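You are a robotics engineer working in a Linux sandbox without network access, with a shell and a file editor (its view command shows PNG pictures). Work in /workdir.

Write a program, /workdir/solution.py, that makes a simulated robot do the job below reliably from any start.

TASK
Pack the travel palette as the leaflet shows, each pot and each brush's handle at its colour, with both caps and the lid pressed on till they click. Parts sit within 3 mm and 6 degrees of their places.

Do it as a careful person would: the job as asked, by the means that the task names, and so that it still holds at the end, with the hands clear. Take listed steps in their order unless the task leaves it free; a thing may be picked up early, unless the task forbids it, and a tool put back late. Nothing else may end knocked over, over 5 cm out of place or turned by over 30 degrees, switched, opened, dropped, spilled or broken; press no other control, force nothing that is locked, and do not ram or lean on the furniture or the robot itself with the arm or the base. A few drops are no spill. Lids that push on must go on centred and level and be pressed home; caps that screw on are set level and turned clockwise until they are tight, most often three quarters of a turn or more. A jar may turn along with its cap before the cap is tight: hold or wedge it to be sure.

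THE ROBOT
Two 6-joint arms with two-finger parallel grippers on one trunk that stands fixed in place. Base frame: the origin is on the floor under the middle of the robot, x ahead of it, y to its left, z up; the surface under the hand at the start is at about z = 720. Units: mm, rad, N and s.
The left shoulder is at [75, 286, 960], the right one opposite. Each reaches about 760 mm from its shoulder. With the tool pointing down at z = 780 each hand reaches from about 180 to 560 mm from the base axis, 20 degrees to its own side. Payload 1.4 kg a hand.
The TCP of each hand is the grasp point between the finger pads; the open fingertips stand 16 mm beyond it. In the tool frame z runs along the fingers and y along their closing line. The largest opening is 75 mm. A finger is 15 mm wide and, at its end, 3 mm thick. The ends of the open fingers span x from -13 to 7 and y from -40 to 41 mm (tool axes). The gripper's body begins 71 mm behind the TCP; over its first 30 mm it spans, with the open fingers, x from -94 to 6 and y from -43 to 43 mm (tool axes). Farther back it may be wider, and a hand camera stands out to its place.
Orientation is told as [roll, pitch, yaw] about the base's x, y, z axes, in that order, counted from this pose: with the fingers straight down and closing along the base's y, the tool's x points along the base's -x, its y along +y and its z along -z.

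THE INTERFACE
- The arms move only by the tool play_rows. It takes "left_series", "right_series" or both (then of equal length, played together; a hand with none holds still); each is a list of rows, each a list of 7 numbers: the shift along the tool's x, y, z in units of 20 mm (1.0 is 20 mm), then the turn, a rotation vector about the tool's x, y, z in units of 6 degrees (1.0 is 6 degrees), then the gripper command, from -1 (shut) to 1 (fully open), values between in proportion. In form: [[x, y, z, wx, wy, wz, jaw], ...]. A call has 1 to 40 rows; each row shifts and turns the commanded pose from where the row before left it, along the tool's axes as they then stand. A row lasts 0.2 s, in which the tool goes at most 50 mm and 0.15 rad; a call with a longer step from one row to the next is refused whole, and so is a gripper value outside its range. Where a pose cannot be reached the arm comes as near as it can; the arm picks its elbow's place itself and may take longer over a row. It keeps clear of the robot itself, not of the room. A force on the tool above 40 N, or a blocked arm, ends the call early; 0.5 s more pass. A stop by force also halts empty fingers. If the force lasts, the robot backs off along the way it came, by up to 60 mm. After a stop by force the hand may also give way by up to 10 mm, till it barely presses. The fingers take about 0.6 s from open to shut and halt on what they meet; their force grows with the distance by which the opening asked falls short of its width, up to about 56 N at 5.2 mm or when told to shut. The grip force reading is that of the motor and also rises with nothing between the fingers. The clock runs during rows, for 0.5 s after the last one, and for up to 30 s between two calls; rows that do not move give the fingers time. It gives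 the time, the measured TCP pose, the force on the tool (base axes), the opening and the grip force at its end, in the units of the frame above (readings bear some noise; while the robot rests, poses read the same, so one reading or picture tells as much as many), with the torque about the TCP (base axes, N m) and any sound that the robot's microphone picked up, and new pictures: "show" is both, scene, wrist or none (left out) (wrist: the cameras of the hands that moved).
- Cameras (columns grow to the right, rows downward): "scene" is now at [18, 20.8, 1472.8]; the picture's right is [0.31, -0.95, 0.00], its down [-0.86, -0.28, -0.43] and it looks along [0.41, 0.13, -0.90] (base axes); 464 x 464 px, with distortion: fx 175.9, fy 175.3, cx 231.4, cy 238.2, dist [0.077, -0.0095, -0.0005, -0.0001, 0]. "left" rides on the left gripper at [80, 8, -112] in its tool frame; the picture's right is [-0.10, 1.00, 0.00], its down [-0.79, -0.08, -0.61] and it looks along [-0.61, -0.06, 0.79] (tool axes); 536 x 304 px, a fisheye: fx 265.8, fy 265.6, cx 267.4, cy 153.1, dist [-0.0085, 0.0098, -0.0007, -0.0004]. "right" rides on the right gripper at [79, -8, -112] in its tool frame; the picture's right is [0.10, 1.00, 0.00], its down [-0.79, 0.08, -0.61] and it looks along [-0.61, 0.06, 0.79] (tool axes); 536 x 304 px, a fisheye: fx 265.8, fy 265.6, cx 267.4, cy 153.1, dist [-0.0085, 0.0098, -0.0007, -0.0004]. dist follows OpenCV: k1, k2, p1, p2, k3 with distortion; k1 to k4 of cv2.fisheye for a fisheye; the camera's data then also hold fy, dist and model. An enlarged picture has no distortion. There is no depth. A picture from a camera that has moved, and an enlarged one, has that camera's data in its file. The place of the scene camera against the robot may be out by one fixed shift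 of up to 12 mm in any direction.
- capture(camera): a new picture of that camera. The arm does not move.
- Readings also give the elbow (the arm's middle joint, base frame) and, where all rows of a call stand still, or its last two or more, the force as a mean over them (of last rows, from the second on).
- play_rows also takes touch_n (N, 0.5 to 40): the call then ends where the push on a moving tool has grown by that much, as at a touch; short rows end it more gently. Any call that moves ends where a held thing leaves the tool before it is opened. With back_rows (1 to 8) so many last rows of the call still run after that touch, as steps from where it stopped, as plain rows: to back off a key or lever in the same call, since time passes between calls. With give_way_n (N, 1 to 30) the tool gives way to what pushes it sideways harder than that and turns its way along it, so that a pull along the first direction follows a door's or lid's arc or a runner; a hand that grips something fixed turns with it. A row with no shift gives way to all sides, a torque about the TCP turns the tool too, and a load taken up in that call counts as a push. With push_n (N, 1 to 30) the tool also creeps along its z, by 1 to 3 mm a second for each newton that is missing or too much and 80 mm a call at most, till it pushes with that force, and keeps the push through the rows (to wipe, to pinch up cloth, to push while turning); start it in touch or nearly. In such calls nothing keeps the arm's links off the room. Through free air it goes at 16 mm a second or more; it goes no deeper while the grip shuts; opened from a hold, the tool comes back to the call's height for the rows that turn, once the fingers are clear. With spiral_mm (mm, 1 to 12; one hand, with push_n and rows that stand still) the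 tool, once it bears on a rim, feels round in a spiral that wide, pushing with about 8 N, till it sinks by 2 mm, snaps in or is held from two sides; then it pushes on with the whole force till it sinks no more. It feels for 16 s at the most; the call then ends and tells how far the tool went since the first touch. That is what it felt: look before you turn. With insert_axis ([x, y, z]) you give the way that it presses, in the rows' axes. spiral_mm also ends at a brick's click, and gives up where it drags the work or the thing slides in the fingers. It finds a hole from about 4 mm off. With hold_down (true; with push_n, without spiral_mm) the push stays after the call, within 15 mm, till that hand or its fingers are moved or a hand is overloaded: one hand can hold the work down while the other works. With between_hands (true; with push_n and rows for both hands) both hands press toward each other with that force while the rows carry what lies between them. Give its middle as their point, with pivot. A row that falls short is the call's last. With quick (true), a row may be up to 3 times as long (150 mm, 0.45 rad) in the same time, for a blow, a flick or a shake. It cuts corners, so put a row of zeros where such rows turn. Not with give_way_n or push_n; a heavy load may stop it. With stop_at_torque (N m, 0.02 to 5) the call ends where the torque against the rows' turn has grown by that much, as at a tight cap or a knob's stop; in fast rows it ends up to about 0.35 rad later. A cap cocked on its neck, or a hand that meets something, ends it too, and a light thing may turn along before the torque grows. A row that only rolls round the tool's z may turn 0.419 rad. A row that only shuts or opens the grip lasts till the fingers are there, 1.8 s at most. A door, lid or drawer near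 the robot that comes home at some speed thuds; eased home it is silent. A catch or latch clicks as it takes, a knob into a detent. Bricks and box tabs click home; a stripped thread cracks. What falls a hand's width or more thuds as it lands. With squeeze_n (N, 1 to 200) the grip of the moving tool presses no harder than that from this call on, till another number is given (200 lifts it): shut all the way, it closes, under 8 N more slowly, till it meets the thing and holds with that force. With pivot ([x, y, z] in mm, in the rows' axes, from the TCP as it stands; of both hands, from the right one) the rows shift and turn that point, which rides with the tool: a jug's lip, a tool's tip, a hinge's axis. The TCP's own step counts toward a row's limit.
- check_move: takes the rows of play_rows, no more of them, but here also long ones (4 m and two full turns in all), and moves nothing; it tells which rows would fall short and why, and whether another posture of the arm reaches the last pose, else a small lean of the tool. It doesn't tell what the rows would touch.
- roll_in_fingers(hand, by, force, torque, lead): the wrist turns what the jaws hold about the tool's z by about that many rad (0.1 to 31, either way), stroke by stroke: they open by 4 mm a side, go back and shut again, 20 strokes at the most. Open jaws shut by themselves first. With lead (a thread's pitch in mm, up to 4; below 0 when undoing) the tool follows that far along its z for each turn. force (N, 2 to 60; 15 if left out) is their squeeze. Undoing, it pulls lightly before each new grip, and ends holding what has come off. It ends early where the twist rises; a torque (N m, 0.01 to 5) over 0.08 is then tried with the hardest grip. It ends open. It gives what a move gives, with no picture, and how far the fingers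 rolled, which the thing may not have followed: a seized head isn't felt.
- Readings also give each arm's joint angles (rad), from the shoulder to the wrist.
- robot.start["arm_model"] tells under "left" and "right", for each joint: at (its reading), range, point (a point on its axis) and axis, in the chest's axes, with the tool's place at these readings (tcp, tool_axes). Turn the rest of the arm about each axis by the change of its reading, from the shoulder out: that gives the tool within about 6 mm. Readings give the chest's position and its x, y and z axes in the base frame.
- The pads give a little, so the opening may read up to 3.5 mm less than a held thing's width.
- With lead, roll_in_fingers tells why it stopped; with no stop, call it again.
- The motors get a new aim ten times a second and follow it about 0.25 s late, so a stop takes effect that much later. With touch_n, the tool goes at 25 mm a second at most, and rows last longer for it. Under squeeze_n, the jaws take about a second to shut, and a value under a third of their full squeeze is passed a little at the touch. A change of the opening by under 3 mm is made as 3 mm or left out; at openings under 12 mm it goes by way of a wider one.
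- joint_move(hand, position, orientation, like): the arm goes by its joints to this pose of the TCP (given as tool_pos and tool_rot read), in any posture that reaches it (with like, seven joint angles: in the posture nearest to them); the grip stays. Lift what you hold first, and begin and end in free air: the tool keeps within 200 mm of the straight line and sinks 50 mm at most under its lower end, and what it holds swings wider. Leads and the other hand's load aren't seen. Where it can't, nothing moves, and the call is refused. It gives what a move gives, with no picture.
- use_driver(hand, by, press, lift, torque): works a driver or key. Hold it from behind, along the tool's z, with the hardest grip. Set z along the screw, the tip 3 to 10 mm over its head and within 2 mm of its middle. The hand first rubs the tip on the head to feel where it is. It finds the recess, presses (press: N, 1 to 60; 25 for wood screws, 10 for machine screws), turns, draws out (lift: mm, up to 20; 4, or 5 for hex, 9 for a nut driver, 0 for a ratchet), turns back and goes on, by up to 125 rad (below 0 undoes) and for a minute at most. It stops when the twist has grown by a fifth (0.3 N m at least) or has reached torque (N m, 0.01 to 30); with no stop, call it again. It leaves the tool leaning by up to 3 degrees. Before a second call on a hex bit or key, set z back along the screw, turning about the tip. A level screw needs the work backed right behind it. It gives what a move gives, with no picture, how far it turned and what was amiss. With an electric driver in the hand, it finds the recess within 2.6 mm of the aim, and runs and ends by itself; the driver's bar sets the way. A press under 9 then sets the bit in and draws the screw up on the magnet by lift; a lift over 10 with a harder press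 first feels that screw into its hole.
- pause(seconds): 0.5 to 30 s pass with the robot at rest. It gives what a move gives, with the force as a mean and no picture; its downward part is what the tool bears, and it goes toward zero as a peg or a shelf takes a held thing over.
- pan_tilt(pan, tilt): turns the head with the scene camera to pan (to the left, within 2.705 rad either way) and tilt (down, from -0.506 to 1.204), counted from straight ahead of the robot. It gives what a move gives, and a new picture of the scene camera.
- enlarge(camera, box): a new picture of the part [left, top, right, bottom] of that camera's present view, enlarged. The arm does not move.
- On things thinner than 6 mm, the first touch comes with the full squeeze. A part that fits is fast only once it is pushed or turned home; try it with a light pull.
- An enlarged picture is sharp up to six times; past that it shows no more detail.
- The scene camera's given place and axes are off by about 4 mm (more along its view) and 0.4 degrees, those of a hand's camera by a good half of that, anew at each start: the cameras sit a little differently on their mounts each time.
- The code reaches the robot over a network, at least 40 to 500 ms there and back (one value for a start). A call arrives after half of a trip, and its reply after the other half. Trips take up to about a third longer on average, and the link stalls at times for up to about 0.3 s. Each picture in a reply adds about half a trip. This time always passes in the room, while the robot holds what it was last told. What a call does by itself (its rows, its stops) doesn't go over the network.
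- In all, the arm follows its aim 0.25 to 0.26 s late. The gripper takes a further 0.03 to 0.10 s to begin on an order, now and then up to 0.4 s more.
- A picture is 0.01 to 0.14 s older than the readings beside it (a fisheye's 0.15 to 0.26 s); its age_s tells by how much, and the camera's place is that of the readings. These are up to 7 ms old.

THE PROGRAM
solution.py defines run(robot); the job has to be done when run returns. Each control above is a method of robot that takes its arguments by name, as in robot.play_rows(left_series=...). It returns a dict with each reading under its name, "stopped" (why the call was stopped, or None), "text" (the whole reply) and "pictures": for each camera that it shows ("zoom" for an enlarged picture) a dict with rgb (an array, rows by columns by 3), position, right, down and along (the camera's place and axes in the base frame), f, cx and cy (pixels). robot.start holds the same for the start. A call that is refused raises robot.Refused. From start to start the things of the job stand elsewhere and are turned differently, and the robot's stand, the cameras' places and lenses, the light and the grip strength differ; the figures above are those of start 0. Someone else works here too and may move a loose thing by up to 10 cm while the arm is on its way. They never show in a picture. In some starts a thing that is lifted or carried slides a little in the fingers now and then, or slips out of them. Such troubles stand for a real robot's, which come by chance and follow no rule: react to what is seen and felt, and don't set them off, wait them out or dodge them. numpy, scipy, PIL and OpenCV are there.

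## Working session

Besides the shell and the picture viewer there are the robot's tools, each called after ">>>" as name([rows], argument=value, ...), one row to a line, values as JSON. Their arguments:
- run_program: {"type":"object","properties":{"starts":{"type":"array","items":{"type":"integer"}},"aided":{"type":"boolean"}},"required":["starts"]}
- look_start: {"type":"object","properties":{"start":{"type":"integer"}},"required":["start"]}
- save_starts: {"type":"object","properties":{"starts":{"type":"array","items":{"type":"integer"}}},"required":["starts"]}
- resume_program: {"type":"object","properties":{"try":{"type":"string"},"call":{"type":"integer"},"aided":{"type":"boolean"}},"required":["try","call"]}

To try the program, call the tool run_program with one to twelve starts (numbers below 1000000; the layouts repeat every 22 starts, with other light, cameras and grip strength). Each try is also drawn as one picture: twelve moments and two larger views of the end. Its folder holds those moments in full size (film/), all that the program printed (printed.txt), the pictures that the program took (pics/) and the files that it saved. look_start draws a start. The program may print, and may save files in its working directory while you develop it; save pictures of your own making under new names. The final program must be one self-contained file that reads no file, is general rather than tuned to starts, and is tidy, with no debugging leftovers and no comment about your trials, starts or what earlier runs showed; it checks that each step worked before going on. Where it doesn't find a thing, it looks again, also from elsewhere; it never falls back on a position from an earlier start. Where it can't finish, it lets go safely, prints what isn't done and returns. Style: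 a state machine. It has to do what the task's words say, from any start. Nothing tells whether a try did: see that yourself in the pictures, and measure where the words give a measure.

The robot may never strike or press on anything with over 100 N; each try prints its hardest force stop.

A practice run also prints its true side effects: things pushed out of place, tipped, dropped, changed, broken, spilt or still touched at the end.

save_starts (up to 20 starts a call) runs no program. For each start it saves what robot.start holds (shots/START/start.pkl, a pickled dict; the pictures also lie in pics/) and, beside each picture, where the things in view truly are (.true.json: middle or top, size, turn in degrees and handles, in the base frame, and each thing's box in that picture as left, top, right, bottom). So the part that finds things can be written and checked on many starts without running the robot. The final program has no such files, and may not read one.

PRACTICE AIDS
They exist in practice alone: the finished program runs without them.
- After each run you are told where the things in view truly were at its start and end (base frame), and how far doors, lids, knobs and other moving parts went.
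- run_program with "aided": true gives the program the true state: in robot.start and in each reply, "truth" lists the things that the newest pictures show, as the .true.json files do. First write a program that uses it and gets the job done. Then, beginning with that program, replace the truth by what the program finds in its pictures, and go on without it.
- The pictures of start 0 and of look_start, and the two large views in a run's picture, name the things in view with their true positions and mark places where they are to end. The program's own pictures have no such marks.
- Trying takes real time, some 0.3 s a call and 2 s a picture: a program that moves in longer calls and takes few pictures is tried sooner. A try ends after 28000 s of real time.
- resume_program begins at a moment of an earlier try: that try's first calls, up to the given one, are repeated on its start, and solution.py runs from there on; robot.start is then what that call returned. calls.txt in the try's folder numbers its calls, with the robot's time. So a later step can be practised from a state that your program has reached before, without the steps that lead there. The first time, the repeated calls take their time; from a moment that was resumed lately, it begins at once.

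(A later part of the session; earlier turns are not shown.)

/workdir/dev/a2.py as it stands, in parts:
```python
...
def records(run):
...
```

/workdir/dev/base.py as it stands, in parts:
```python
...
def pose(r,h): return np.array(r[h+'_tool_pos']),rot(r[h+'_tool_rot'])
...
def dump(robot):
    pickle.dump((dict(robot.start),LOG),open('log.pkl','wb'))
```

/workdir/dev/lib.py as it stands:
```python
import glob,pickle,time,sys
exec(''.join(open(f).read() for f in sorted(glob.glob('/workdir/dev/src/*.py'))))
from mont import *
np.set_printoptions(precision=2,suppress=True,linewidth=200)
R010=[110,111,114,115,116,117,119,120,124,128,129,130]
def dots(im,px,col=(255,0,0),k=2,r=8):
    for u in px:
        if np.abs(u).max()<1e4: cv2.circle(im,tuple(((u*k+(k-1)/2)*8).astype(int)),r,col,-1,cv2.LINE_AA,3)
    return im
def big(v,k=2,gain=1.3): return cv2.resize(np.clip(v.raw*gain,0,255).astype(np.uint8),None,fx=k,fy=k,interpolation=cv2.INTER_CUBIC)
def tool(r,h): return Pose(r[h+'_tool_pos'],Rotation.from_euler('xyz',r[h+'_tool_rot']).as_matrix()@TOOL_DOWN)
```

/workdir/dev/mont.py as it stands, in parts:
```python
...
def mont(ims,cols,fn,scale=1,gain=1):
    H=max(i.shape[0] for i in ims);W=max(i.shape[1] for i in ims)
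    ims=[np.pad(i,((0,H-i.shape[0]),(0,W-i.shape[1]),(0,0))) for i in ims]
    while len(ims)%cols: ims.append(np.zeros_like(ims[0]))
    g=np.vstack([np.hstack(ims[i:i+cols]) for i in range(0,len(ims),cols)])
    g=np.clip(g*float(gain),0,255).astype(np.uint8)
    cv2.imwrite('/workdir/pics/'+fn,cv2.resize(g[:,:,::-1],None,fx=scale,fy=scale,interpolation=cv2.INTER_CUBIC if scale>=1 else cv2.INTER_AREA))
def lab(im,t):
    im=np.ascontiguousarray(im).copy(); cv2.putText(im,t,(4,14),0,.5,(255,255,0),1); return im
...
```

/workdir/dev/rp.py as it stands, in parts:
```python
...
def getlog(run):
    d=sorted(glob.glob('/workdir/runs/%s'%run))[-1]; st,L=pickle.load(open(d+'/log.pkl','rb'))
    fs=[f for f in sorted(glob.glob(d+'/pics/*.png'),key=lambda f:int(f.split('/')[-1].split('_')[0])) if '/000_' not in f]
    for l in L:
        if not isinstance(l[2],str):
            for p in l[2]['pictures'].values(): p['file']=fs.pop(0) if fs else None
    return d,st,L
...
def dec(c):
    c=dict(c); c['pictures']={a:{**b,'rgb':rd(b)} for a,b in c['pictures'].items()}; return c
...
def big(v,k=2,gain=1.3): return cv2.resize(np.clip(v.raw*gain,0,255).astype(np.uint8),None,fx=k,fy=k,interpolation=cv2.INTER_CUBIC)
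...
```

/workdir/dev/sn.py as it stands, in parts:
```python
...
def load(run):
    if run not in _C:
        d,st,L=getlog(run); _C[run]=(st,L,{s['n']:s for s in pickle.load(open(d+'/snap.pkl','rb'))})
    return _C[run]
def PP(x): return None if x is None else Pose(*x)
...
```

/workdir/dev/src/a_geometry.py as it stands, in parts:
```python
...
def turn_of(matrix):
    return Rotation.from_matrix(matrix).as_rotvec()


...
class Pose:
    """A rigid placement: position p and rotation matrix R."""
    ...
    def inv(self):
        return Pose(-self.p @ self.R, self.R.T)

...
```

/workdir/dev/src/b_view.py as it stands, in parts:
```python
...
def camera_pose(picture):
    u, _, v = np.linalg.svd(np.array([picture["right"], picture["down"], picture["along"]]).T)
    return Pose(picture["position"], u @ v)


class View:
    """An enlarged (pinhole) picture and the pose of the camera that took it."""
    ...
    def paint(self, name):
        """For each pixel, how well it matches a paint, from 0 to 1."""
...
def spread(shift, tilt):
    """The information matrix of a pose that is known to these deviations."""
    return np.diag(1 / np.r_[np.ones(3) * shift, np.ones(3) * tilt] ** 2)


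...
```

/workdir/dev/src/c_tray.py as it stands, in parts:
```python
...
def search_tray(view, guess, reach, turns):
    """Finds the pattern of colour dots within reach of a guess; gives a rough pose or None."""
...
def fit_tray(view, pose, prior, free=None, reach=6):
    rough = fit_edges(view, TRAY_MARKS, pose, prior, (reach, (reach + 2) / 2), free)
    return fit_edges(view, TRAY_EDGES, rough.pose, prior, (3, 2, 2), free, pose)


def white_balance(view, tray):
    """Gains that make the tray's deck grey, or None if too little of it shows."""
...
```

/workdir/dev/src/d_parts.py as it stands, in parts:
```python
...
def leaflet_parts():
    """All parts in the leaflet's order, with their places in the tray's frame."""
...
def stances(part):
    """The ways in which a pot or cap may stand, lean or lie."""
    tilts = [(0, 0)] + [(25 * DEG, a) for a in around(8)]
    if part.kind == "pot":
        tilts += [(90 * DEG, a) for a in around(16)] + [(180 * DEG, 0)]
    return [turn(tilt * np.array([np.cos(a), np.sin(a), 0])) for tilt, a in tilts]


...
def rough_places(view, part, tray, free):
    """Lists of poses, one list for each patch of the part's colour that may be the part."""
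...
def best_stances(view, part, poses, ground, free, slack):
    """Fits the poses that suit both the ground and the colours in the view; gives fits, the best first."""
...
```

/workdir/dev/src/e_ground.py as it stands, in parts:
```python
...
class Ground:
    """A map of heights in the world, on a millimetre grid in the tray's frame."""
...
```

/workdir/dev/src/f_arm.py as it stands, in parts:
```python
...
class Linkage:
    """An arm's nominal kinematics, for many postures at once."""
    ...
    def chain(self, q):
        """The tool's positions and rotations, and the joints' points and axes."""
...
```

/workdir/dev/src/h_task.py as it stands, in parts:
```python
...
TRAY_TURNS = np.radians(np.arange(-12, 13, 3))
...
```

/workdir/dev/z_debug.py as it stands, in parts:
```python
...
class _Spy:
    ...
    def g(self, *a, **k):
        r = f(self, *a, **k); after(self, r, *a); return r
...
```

```bash
cd /workdir/dev; cat > e17.py <<'E'
from a2 import *
np.set_printoptions(precision=0,suppress=True,linewidth=200)
for run,a,b in (('013_start8',28,68),('013_start1',326,339)):
    R=[r for r in records(run) if a<=r['n']<=b]
    for p,r in zip(R,R[1:]):
        f=lambda v:' '.join('%4.0f'%x for x in v); g=lambda v:' '.join('%5.1f'%x for x in v)
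        print(r['n'],'dc',f((r['qc']-p['qc'])*1e3),'| dq',f((r['q']-p['q'])*1e3),'| lag',f((r['qc']-r['q'])*1e3),'| dcp',g(r['cp']-p['cp']),'| dp',g(r['p']-p['p']),'| F',g(r['F']))
    print(np.round(R[-1]['q']*100))
E
python e17.py
```

```text
29 dc    5    4   21   -4    0    0 | dq    4    7   20   -5   -1   -3 | lag    1    6   -3    5   -1   -1 | dcp  -6.0   0.8  -9.0 | dp  -5.5   1.4 -10.3 | F  -2.9   2.9   0.3
30 dc    0   -0    0   -0    0   -0 | dq    1    6    8    3    3    3 | lag   -1    0  -10    1   -4   -4 | dcp   0.0   0.0   0.0 | dp  -3.2   2.3  -6.2 | F   0.3   0.2   0.5
31 dc -487 -554  924 -233  283  732 | dq -483 -557  916 -228  272  723 | lag   -5    4   -3   -4    7    5 | dcp   3.6 305.2  31.1 | dp   3.4 300.6  34.8 | F   0.5  -0.7   1.5
33 dc   -1   34    3  -34   21    5 | dq   -1   30    2  -31   28   15 | lag   -5    8   -3   -7    0   -5 | dcp   2.0   3.5 -14.1 | dp   2.5   4.3 -12.1 | F   0.2   0.3   0.7
34 dc   -2   18    6  -24   -7  -11 | dq   -3   19    7  -24   -8  -10 | lag   -3    7   -3   -7    1   -7 | dcp  -0.2   0.0  -9.0 | dp  -0.5   0.7  -9.7 | F  -0.7   0.3  -0.3
36 dc    3    4   -0   -6    4   -1 | dq    1    9   -1   -9    2   -4 | lag   -2    3   -3   -4    3   -4 | dcp   0.6  -0.7  -1.5 | dp   0.6  -0.2  -3.3 | F   0.7  -1.0  -0.7
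37 dc    1   -5    2    1    1    1 | dq    2    1   -0   -0    1   -0 | lag   -2   -3   -0   -4    3   -3 | dcp  -0.0  -0.5   1.9 | dp  -0.2  -0.7  -0.3 | F  -1.5   0.8   0.3
38 dc   -0   -6    2    1    0    1 | dq   -2   -2    2    2    2    2 | lag   -1   -8    0   -5    1   -3 | dcp   0.2   0.2   2.2 | dp  -0.6   1.2   0.3 | F   1.1  -0.7  -0.6
39 dc    1   -4    0   -1   -2   -0 | dq    0   -1   -2    4   -1   -1 | lag    0  -11    3  -10    1   -3 | dcp   0.8  -1.1   1.9 | dp   0.1  -0.2   0.8 | F  -0.1   0.2  -1.0
40 dc    1    8    7  -20   -1    0 | dq    3    1   -0  -14    1    1 | lag   -1   -5   10  -16   -2   -4 | dcp   0.6  -0.9  -4.4 | dp   3.0  -1.9   0.3 | F   0.9   0.6  -0.7
41 dc   -2    6    7   -6   -2   -1 | dq   -2   -0    5   -7   -1   -1 | lag   -1    2   12  -15   -3   -4 | dcp  -2.4   1.0  -4.6 | dp  -0.1   0.9  -0.9 | F   1.4  -1.0   3.7
42 dc    0  -41  -20   71   -1   -0 | dq   -1  -30    0   55   -4   -3 | lag   -0   -9   -8    1   -1   -1 | dcp  -2.0   0.1  20.7 | dp  -7.6   1.2  10.8 | F  -1.0   0.2  -1.2
44 dc    2    6  -10  -12    2    3 | dq    2    0  -14   -2    1    6 | lag   -1   -4   -3   -9    1   -3 | dcp   5.2  -1.6   0.5 | dp   5.5  -2.1   3.8 | F   0.6  -0.4   0.3
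45 dc   -1   20    9  -29   -0   -3 | dq   -1   11    2  -27   -2    0 | lag   -0    5    4  -11    3   -7 | dcp  -0.2   0.6 -10.5 | dp   3.7  -0.4  -4.4 | F   0.1   0.4   0.3
46 dc    0    9    7   -1    2   -4 | dq   -1    9   12   -3    2   -5 | lag    1    5   -2   -9    3   -5 | dcp  -3.9   1.0  -6.1 | dp  -5.4   1.9  -7.5 | F   0.2   0.8  -0.4
48 dc    4    1    5  -15    6    4 | dq    2   -0    4  -12    1   -1 | lag    3    7   -0  -12    8   -1 | dcp   1.4  -1.2  -0.9 | dp   1.2  -0.8  -0.4 | F  -0.4  -0.3   0.0
49 dc    2    1    3   -7    4    3 | dq    1    2    9  -15    1    1 | lag    4    6   -6   -5   12    1 | dcp   0.2  -0.2  -0.9 | dp  -0.3  -0.3  -2.5 | F  -1.1  -0.5   0.2
50 dc    1   -1   -6    8    4    2 | dq    2    1   -3    4   10    5 | lag    3    4   -9   -1    6   -2 | dcp   0.6   0.1   1.7 | dp   0.1   0.7   0.2 | F  -0.3   0.3  -0.1
51 dc   -1   -2   -3    4   -7   -3 | dq   -0   -2   -5    6   -1   -2 | lag    2    3   -7   -3    0   -3 | dcp   0.5  -0.6   1.5 | dp   0.8  -0.3   2.0 | F  -1.9   0.7  -0.1
52 dc   -1    8    6  -14   -5   -1 | dq   -1    3    1  -12   -5   -2 | lag    2    8   -2   -5    1   -2 | dcp  -0.4  -0.3  -4.6 | dp   1.8  -0.8  -1.2 | F  -0.5  -0.8   0.0
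53 dc   -0    7    6   -5    0    2 | dq   -1    1    4   -6   -1    0 | lag    2   14   -1   -4    1   -0 | dcp  -2.2   0.5  -4.6 | dp  -0.3   0.3  -1.4 | F  -1.2   0.0   2.3
54 dc    1    9    2   -3    1    1 | dq    1    0    1   -5   -1   -0 | lag    2   23    1   -3    3    2 | dcp  -1.9   0.2  -4.6 | dp   0.6  -0.7  -0.2 | F  -0.7  -0.2   2.7
55 dc   -1  -44  -19   74    1    2 | dq    2  -13   -8   67    2    2 | lag   -1   -9  -11    4    2    1 | dcp  -2.0   0.8  21.7 | dp -10.7   1.4   4.5 | F  -1.7   0.6  -1.6
57 dc   -2   -6  -16   -5   -5    0 | dq   -1   -9  -20    4   -1    4 | lag   -1   -6   -8   -6   -2   -2 | dcp   8.1  -1.7   7.6 | dp   7.8  -1.3   9.1 | F  -0.5   0.9  -0.7
58 dc   -2   16   11  -30   -5   -4 | dq   -4    2    1  -28   -7   -1 | lag    1    7    2   -7   -0   -4 | dcp   0.3   0.1  -9.0 | dp   6.0  -0.4   0.1 | F   0.5   0.2   0.6
59 dc    2   14    9   -1    2   -3 | dq    1   15   17   -7    0   -1 | lag    2    7   -5   -1    2   -6 | dcp  -5.7   0.6  -9.0 | dp  -7.1   0.8 -11.3 | F  -1.2  -0.2   0.1
61 dc    1   -2    5  -14    6   -2 | dq    2    3   -1   -3    3   -0 | lag    0    2    1  -11    4   -7 | dcp   1.5   0.4   0.1 | dp   0.5  -0.4  -0.9 | F  -3.2   0.5   0.9
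62 dc   -2   -5    8  -13    2   -2 | dq    1   -2    3  -12   -1   -2 | lag   -2   -2    7  -12    7   -7 | dcp   1.1   1.0   0.8 | dp   1.9  -0.7   0.5 | F   5.2  -0.5  -1.3
63 dc   -2   -4    5   -1    2    0 | dq   -4   -0   14   -8   -0   -3 | lag    0   -5   -2   -5    9   -3 | dcp  -0.8   1.7   0.4 | dp  -2.9   2.8  -3.2 | F   1.4  -1.1  -0.4
64 dc    2   -3   -9    7    3    3 | dq    3   -1   -5    3    9    2 | lag   -1   -8   -6   -1    3   -2 | dcp   2.2  -1.1   3.7 | dp   1.4  -0.4   1.7 | F  -0.6   0.4  -0.7
65 dc   -1   10    1  -13   -6    2 | dq   -1    1   -4   -1   -3    1 | lag   -2    2   -1  -13    0   -1 | dcp   0.7  -0.7  -4.6 | dp   1.5  -0.5   0.7 | F   2.3  -0.7  -1.3
66 dc   -0    8    5  -10   -3    1 | dq   -2    2    2  -15   -0    0 | lag   -0    8    2   -8   -2    0 | dcp  -0.8  -0.2  -4.6 | dp   2.4   0.3  -0.8 | F   0.8  -0.5   1.0
67 dc   -0    0   -0    0   -0   -0 | dq   -1    1   -1    3   -1   -1 | lag    1    7    3  -11   -2    1 | dcp   0.0   0.0   0.0 | dp  -0.3   0.4  -0.2 | F  -1.3   0.0   0.2
68 dc -1851 -588  150  764 -316 -858 | dq -1846 -593  164  746 -319 -853 | lag   -5   13  -11    7    1   -4 | dcp -518.6 361.6 175.6 | dp -516.6 360.0 173.0 | F   0.2  -1.2  -1.5
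[-166.   23.  170.  116.  159.  -12.]
328 dc    1   13    0  -13    1    3 | dq    1    9    2  -12    0    2 | lag   -2   10   -5   -1   -4    5 | dcp   0.5   0.2  -2.9 | dp   0.5   0.2  -2.1 | F  -0.2   0.1   0.9
329 dc   -0   -0   -0    0   -0   -0 | dq   -1    3   -2    5    0   -1 | lag   -1    7   -3   -7   -4    6 | dcp   0.0   0.0   0.0 | dp  -0.9  -0.4  -0.6 | F  -0.8   0.3   0.7
330 dc 1169  858 -1790  918   39  109 | dq 1166  850 -1781  911   36  123 | lag    3   15  -11    0   -1   -9 | dcp  -7.7 519.9  40.8 | dp  -5.3 519.5  44.7 | F   0.8   0.0  -0.3
332 dc    5   -6   73  -77   -2   -7 | dq    5    4   68  -67   -1  -12 | lag    2    5   -6  -10   -2   -4 | dcp  -2.3   1.4 -15.0 | dp  -3.6  -1.1 -19.4 | F  -0.1   0.6   0.5
333 dc   -0   -0   15  -28   -0    5 | dq   -1   -3   27  -38   -1    1 | lag    3    8  -18   -1   -1   -0 | dcp   1.3   2.5  -2.8 | dp   1.2   1.8  -4.5 | F   1.0   0.7  -0.4
334 dc    0    3  -13   10    1    3 | dq    1    4   -9    4    0    1 | lag    2    7  -23    5   -0    2 | dcp   0.3   0.6   1.9 | dp  -0.2   0.8   0.1 | F  -5.8  -7.2   0.7
336 dc   -2   -1   22  -24   -4    4 | dq   -1    3   -1   -9   -2   -0 | lag    1    2   -0  -10   -2    6 | dcp   0.3  -0.2  -4.6 | dp   1.2   1.5  -1.0 | F  -0.1   0.0   0.0
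337 dc    0   -0   18  -14    0    5 | dq   -0    2    2   -6   -0    7 | lag    2   -0   16  -18   -2    4 | dcp  -1.2  -1.2  -4.5 | dp   0.1   0.4  -1.6 | F  -1.5  -1.8   0.3
338 dc    1   -0   17  -12    0   -3 | dq    2  -15   33  -29   -0   -1 | lag    1   15    0   -1   -2    2 | dcp  -1.2  -1.6  -4.5 | dp  -0.5   1.0   0.1 | F   3.7   6.3   3.1
339 dc   -2  -16  -57   89    0   -2 | dq   -5    5  -46   88   -1   -0 | lag    4   -6  -11    1    0    1 | dcp  -0.3  -2.8  21.5 | dp  -2.5  -9.1   6.6 | F  -3.6  -6.5   0.1
[103. 120.  75.  83. 152.   2.]
```

```bash
cd /workdir/dev; cat > e18.py <<'E'
from a2 import *
np.set_printoptions(precision=1,suppress=True,linewidth=200)
D={}
for run in ('013_start8','013_start0','013_start1','013_start13','013_start4','013_start20','013_start10'):
    d,st,L=getlog(run); R=records(run); D[run]=R
    for h in('left','right'):
        Lk=Linkage(st,h); r=[x for x in R if x['hand']==h]
        qj=np.array([x['qr'][Linkage.JOINTS] for x in r]); p,Rm,_,_=Lk.chain(qj)
        e=np.c_[np.array([x['p'] for x in r])-p,turn_of(np.array([x['R'] for x in r])@Rm.transpose(0,2,1))*1e3]
        lag=(np.array([x['qc'] for x in r])-qj)*1e3; dq=np.diff(qj,axis=0)*1e3; lag=lag[1:]; ok=np.array([abs(x['F'][2])<2.5 and x['q'][2]>.5 for x in r[1:]])&(np.abs(dq).max(1)<150)
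        hi=[np.median(lag[ok&(dq[:,j]>2.5),j]) for j in range(6)]; lo=[np.median(lag[ok&(dq[:,j]<-2.5),j]) for j in range(6)]
        sd=[1.5*np.median(np.abs(lag[ok&(dq[:,j]>2.5),j]-hi[j])) for j in range(6)]
        print(run[4:],h[0],'res mean',e.mean(0),'sd',e.std(0),'| width',np.array(hi)-lo,'mid',(np.array(hi)+lo)/2,'sd',np.array(sd))
pickle.dump(D,open('/tmp/fr.pkl','wb'))
E
python e18.py
```

```text
start8 l res mean [0.1 0.  0.  0.1 0.1 0. ] sd [0.3 0.3 0.3 0.9 1.1 1.1] | width [ 2.7 12.9  3.4  5.3  5.5  3.5] mid [-1.4 -2.6 -0.6 -2.9 -2.7  1. ] sd [2.8 4.4 8.7 6.2 4.5 2.7]
start8 r res mean [ 0.1 -0.  -0.1 -0.1 -0.1  0. ] sd [0.3 0.3 0.3 0.9 1.1 1. ] | width [ 2.8 14.4 -0.5  7.1  3.6  0.2] mid [ 2.9 -0.4 -1.7  1.8  0.9  1. ] sd [0.5 4.2 6.8 5.1 1.8 1.3]
start0 l res mean [-0.   0.1 -0.  -0.  -0.2  0.2] sd [0.3 0.3 0.3 0.9 1.2 1. ] | width [ -0.9 -36.8 138.5  -0.5 -13.  265.9] mid [-1664.4   -15.5   -78.1   379.5   171.1 -1636.1] sd [ 493.2 1082.2 1548.7  498.3  166.8  717.8]
start0 r res mean [ 0.1  0.  -0.1  0.1 -0.  -0.1] sd [0.3 0.3 0.3 1.  1.  1. ] | width [ 4.3 15.   3.   4.9  4.2  2.9] mid [ 0.4 -5.8  6.9 -9.7 -1.8  0.2] sd [ 2.8  4.2  8.1 10.6  1.   3. ]
start1 l res mean [-0.1  0.1 -0.  -0.1 -0.1  0.1] sd [0.3 0.3 0.3 0.9 1.  1.1] | width [-0.3 10.9  0.6  2.   4.8  5.1] mid [-3.1 -0.  -2.9  0.6 -0.2 -1.7] sd [0.  4.3 9.6 6.  1.6 3.9]
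start1 r res mean [-0.1  0.2 -0.1 -0.   0.   0. ] sd [0.3 0.3 0.3 0.9 1.1 1. ] | width [ 2.3 18.7  6.4  6.   3.1  2.9] mid [ 1.5 -3.9  2.1 -5.2 -0.6  0.7] sd [1.6 4.5 8.4 5.9 2.  2.4]
start13 l res mean [ 0.   0.1  0.2 -0.   0.1 -0.1] sd [0.3 0.3 0.3 1.  0.9 1. ] | width [ 4.9 10.   3.   5.6  5.9  4.6] mid [ 1.2 -1.9  5.2 -1.2 -1.4 -1.1] sd [1.5 3.  3.4 5.7 1.4 3.4]
start13 r res mean [ 0.   0.1 -0.  -0.1  0.1 -0.1] sd [0.3 0.3 0.3 1.  1.1 1.1] | width [ 1.6 11.6  4.6  4.3  4.5  3. ] mid [ 0.7 -0.3  0.7 -2.8  1.6 -0.3] sd [1.2 4.  7.2 6.5 2.6 1.5]
start4 l res mean [-0.1 -0.   0.1  0.1 -0.1 -0.2] sd [0.3 0.3 0.3 0.8 1.2 1. ] | width [  5.5 -77.    7.9  -3.3   0.5   5.2] mid [-808.1 -604.1  698.8  225.2 -138.5 -901.7] sd [584.1 561.4 449.8 168.6 173.  564.2]
start4 r res mean [-0.   0.1  0.   0.1  0.   0.1] sd [0.3 0.3 0.3 0.9 1.1 1.1] | width [-0.3 14.3  0.3  2.8  2.8  4.8] mid [ 2.1 -2.4  0.7  1.8  2.4  3.1] sd [1.3 4.7 7.  4.9 2.3 2.8]
start20 l res mean [ 0.  -0.1  0.   0.  -0.   0.1] sd [0.3 0.3 0.3 0.9 1.1 1. ] | width [ 0.8 16.8 -0.7  3.8  2.2  2.9] mid [ 2.9 -3.1  0.9 -0.6  2.4  1.8] sd [3.3 8.1 8.2 4.6 2.2 4.3]
start20 r res mean [-0.  -0.1  0.1 -0.   0.1  0.1] sd [0.3 0.3 0.2 1.1 1.  0.9] | width [2.7 8.7 1.8 3.7 2.9 5.7] mid [ 1.5 -3.6  1.5  2.7  0.3  0.3] sd [1.  3.5 5.2 5.  2.9 3.5]
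start10 l res mean [-0.   0.  -0.   0.1 -0.1 -0.1] sd [0.3 0.3 0.3 0.9 1.1 1. ] | width [   2.6  119.     5.6  -45.8 -388.1 -159. ] mid [   -0.3 -1064.1    -4.6   453.5  -195.1    80.4] sd [958.3 402.5 611.1 273.8 465.1 237.8]
start10 r res mean [-0.2  0.  -0.1  0.   0.   0. ] sd [0.3 0.3 0.3 0.9 1.  1.2] | width [ 1.5 13.3  0.5  5.9  4.8  3.3] mid [-0.4  0.5 -8.   5.1 -3.2  3.4] sd [ 2.9  5.2 13.4  5.6  3.9  2.5]
```

```bash
cd /workdir/dev
python - <<'E'
from rp import *
ims=[]
for run,ns in (('013_start19',(7,8)),('013_start20',(7,8))):
    d,st,L=getlog(run)
    print([(t['name'],t['centre']) for t in st['truth'] if 'black' in t['name'] or 'cap' in t['name'] or 'tray' in t['name']])
    for n in ns: ims.append(lab(dec(L[n-1][2])['pictures']['zoom']['rgb'],run[4:]+' %d'%n))
mont(ims,2,'m.png',scale=1.3,gain=1.3)
E
```

```text
[('lamp black pot', [671.0, -191.0, 737.0]), ('blue pot cap', [294.0, -110.0, 733.0]), ('white pot cap', [335.0, -182.0, 735.0])]
[('lamp black pot', [507.0, -138.0, 747.0]), ('blue pot cap', [195.0, -60.0, 733.0]), ('white pot cap', [235.0, -132.0, 735.0]), ('palette tray', [365.0, 280.0, 742.0])]
```

View /workdir/pics/m.png

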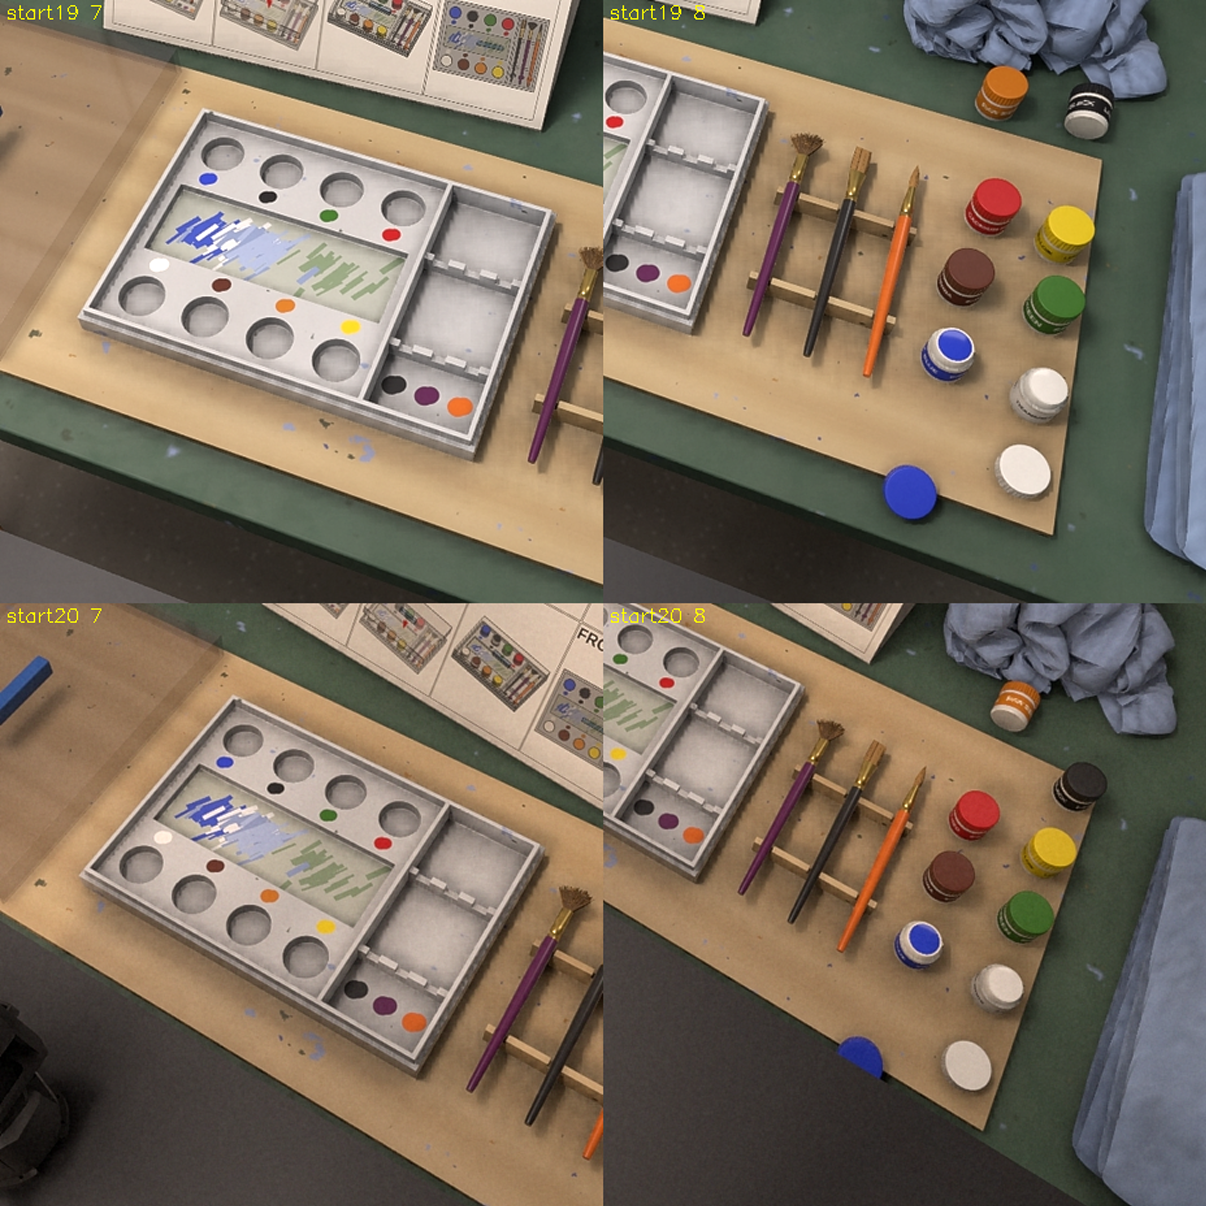

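```bash
cd /workdir/dev; cat t11.py | head -40; cat > e19.py <<'E'
from sn import *
st,L,S=load('013_start19'); s=S[min(S)]; tray=PP(s['tray'])
pic=dec(L[5][2])['pictures']['zoom']; v=View(pic,camera_pose(pic)); f=fit_tray(v,search_tray(v,tray,30,TRAY_TURNS),spread(30,[.02,.02,.1]),reach=3); corr=tray@f.pose.inv; bal=white_balance(v,f.pose)
pic=dec(L[7][2])['pictures']['zoom']; v=View(pic,corr@camera_pose(pic),bal); G=Ground(tray); part=leaflet_parts()[2]
for poses in rough_places(v,part,tray,v.free): print(poses[0].p,[(f.pose.p,f.pose.axis,round(f.support,2),round(f.colour,2)) for f in best_stances(v,part,poses,G,v.free,13)[:2]])
print([(f.pose.p,f.pose.axis,round(f.support,2),round(f.colour,2)) for f in best_stances(v,part,[Pose([669,-193,740],R) for R in stances(part)],G,v.free,13)])
mont([big(v,1),np.uint8(np.dstack([v.paint('black'),v.paint('table'),v.paint('white')])*255)],2,'m.png',scale=1.3)
E
python e19.py
```

```text
# offline survey check on the 010 data
from lib import *
cal=pickle.load(open('cal010.pkl','rb'))
for s in R010:
    st,L=load('010_start%d'%s); T=Pose(L[1][2][1]+[0,0,729]); c=cal[s]['scene']; line=[]; g=Ground(T)
    v=View(L[2][1]['pictures']['zoom'],Pose(*c[0]),c[2]); v2=View(L[3][1]['pictures']['zoom'],Pose(*c[0]),c[2])
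    for part in leaflet_parts():
        w=v2 if part.kind=='lid' else v
        F=search_part(w,part,g,w.free); t=L[-1][1].get('travel palette lid' if part.kind=='lid' else part.name)
        if not F: line.append(part.paint+part.kind[0]+':NONE'); continue
        f=F[0]; P=g.seated(part,f.pose) or f.pose; e=norm(P.p[:2]-t['centre'][:2]); dz=P.p[2]-t['centre'][2]-{'lid':16}.get(part.kind,0)
        if e>3.5 or abs(dz)>2.6 or f.score<1.2: line.append('%s%s %.2f e%.0f dz%.0f'%(part.paint[:3],part.kind[0],f.score,e,dz))
    print(s,'|'.join(line))
[226.74  79.58 749.  ] [(array([222.61,  75.93, 738.1 ]), array([0., 0., 1.]), 0.09, np.float64(0.62)), (array([226.54,  80.09, 736.81]), array([-0., -1., -0.]), 0.16, np.float64(0.4))]
[ 224.8  -142.41  749.  ] [(array([ 226.91, -134.05,  739.04]), array([ 0., -0.,  1.]), 0.16, np.float64(0.58)), (array([ 224.52, -135.17,  737.49]), array([0.01, 1.  , 0.01]), 0.23, np.float64(0.35))]
[225.77 -31.41 749.  ] [(array([227.8 , -37.75, 738.67]), array([0., 0., 1.]), 0.09, np.float64(0.54)), (array([228.92, -31.93, 737.7 ]), array([-1.  , -0.02, -0.  ]), 0.12, np.float64(0.32))]
[226.24  22.59 749.  ] [(array([228.43,  29.04, 738.89]), array([ 0., -0.,  1.]), 0.09, np.float64(0.55)), (array([229.44,  32.93, 737.28]), array([-0.99, -0.15, -0.  ]), 0.16, np.float64(0.35))]
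[225.33 -82.41 749.  ] [(array([220.2 , -93.68, 737.95]), array([0., 0., 1.]), 0.12, np.float64(0.63)), (array([227.19, -96.26, 737.93]), array([-0.95,  0.3 , -0.  ]), 0.18, np.float64(0.37))]
[(array([ 663.77, -195.89,  738.63]), array([ 1.  , -0.05,  0.  ]), 0.83, np.float64(0.61)), (array([ 664.48, -196.36,  737.81]), array([ 1.  , -0.07,  0.  ]), 0.81, np.float64(0.61)), (array([ 663.65, -201.29,  737.01]), array([ 0.86, -0.51,  0.  ]), 0.53, np.float64(0.25)), (array([ 663.83, -192.35,  736.68]), array([ 0.83,  0.55, -0.  ]), 0.44, np.float64(0.03))]
```

View /workdir/pics/m.png

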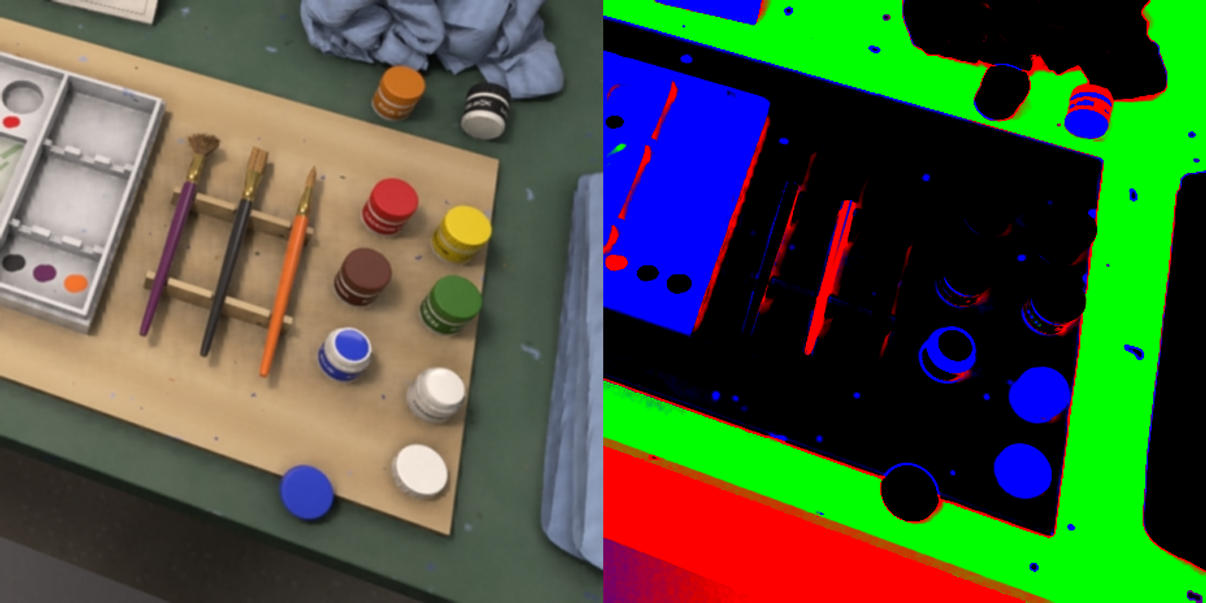

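```bash
cd /workdir/dev; cp -r src src_v1; cat > e20.py <<'E'
from lib import *
from rp import getlog
E=[]
for run in ('013_start8','013_start0','013_start1','013_start13'):
    d,st,L=getlog(run); Lk={h:Linkage(st,h) for h in('left','right')}; M={h:Lk[h].tool.inv@camera_pose(st['pictures'][h]) for h in Lk}; last=st
    for n,k,r in L:
        if n=='enlarge' and k['camera']!='scene':
            h=k['camera']; p,R,_,_=Lk[h].chain(np.array(last[h+'_joint angles'])[Linkage.JOINTS][None])
            e=camera_pose(r['pictures']['zoom'])@M[h].inv-Pose(p[0],R[0]); E.append(np.r_[e[:3],e[3:]*1e3])
        elif 'time_s' in r: last=r
E=np.array(E); print(E.std(0),np.percentile(np.abs(E),[95,100],axis=0))
E
python e20.py
```

```text
[0.39 0.38 0.41 1.02 1.09 0.98] [[0.72 0.75 0.83 1.97 2.1  2.  ]
 [2.04 1.67 3.02 5.99 5.55 4.42]]
```

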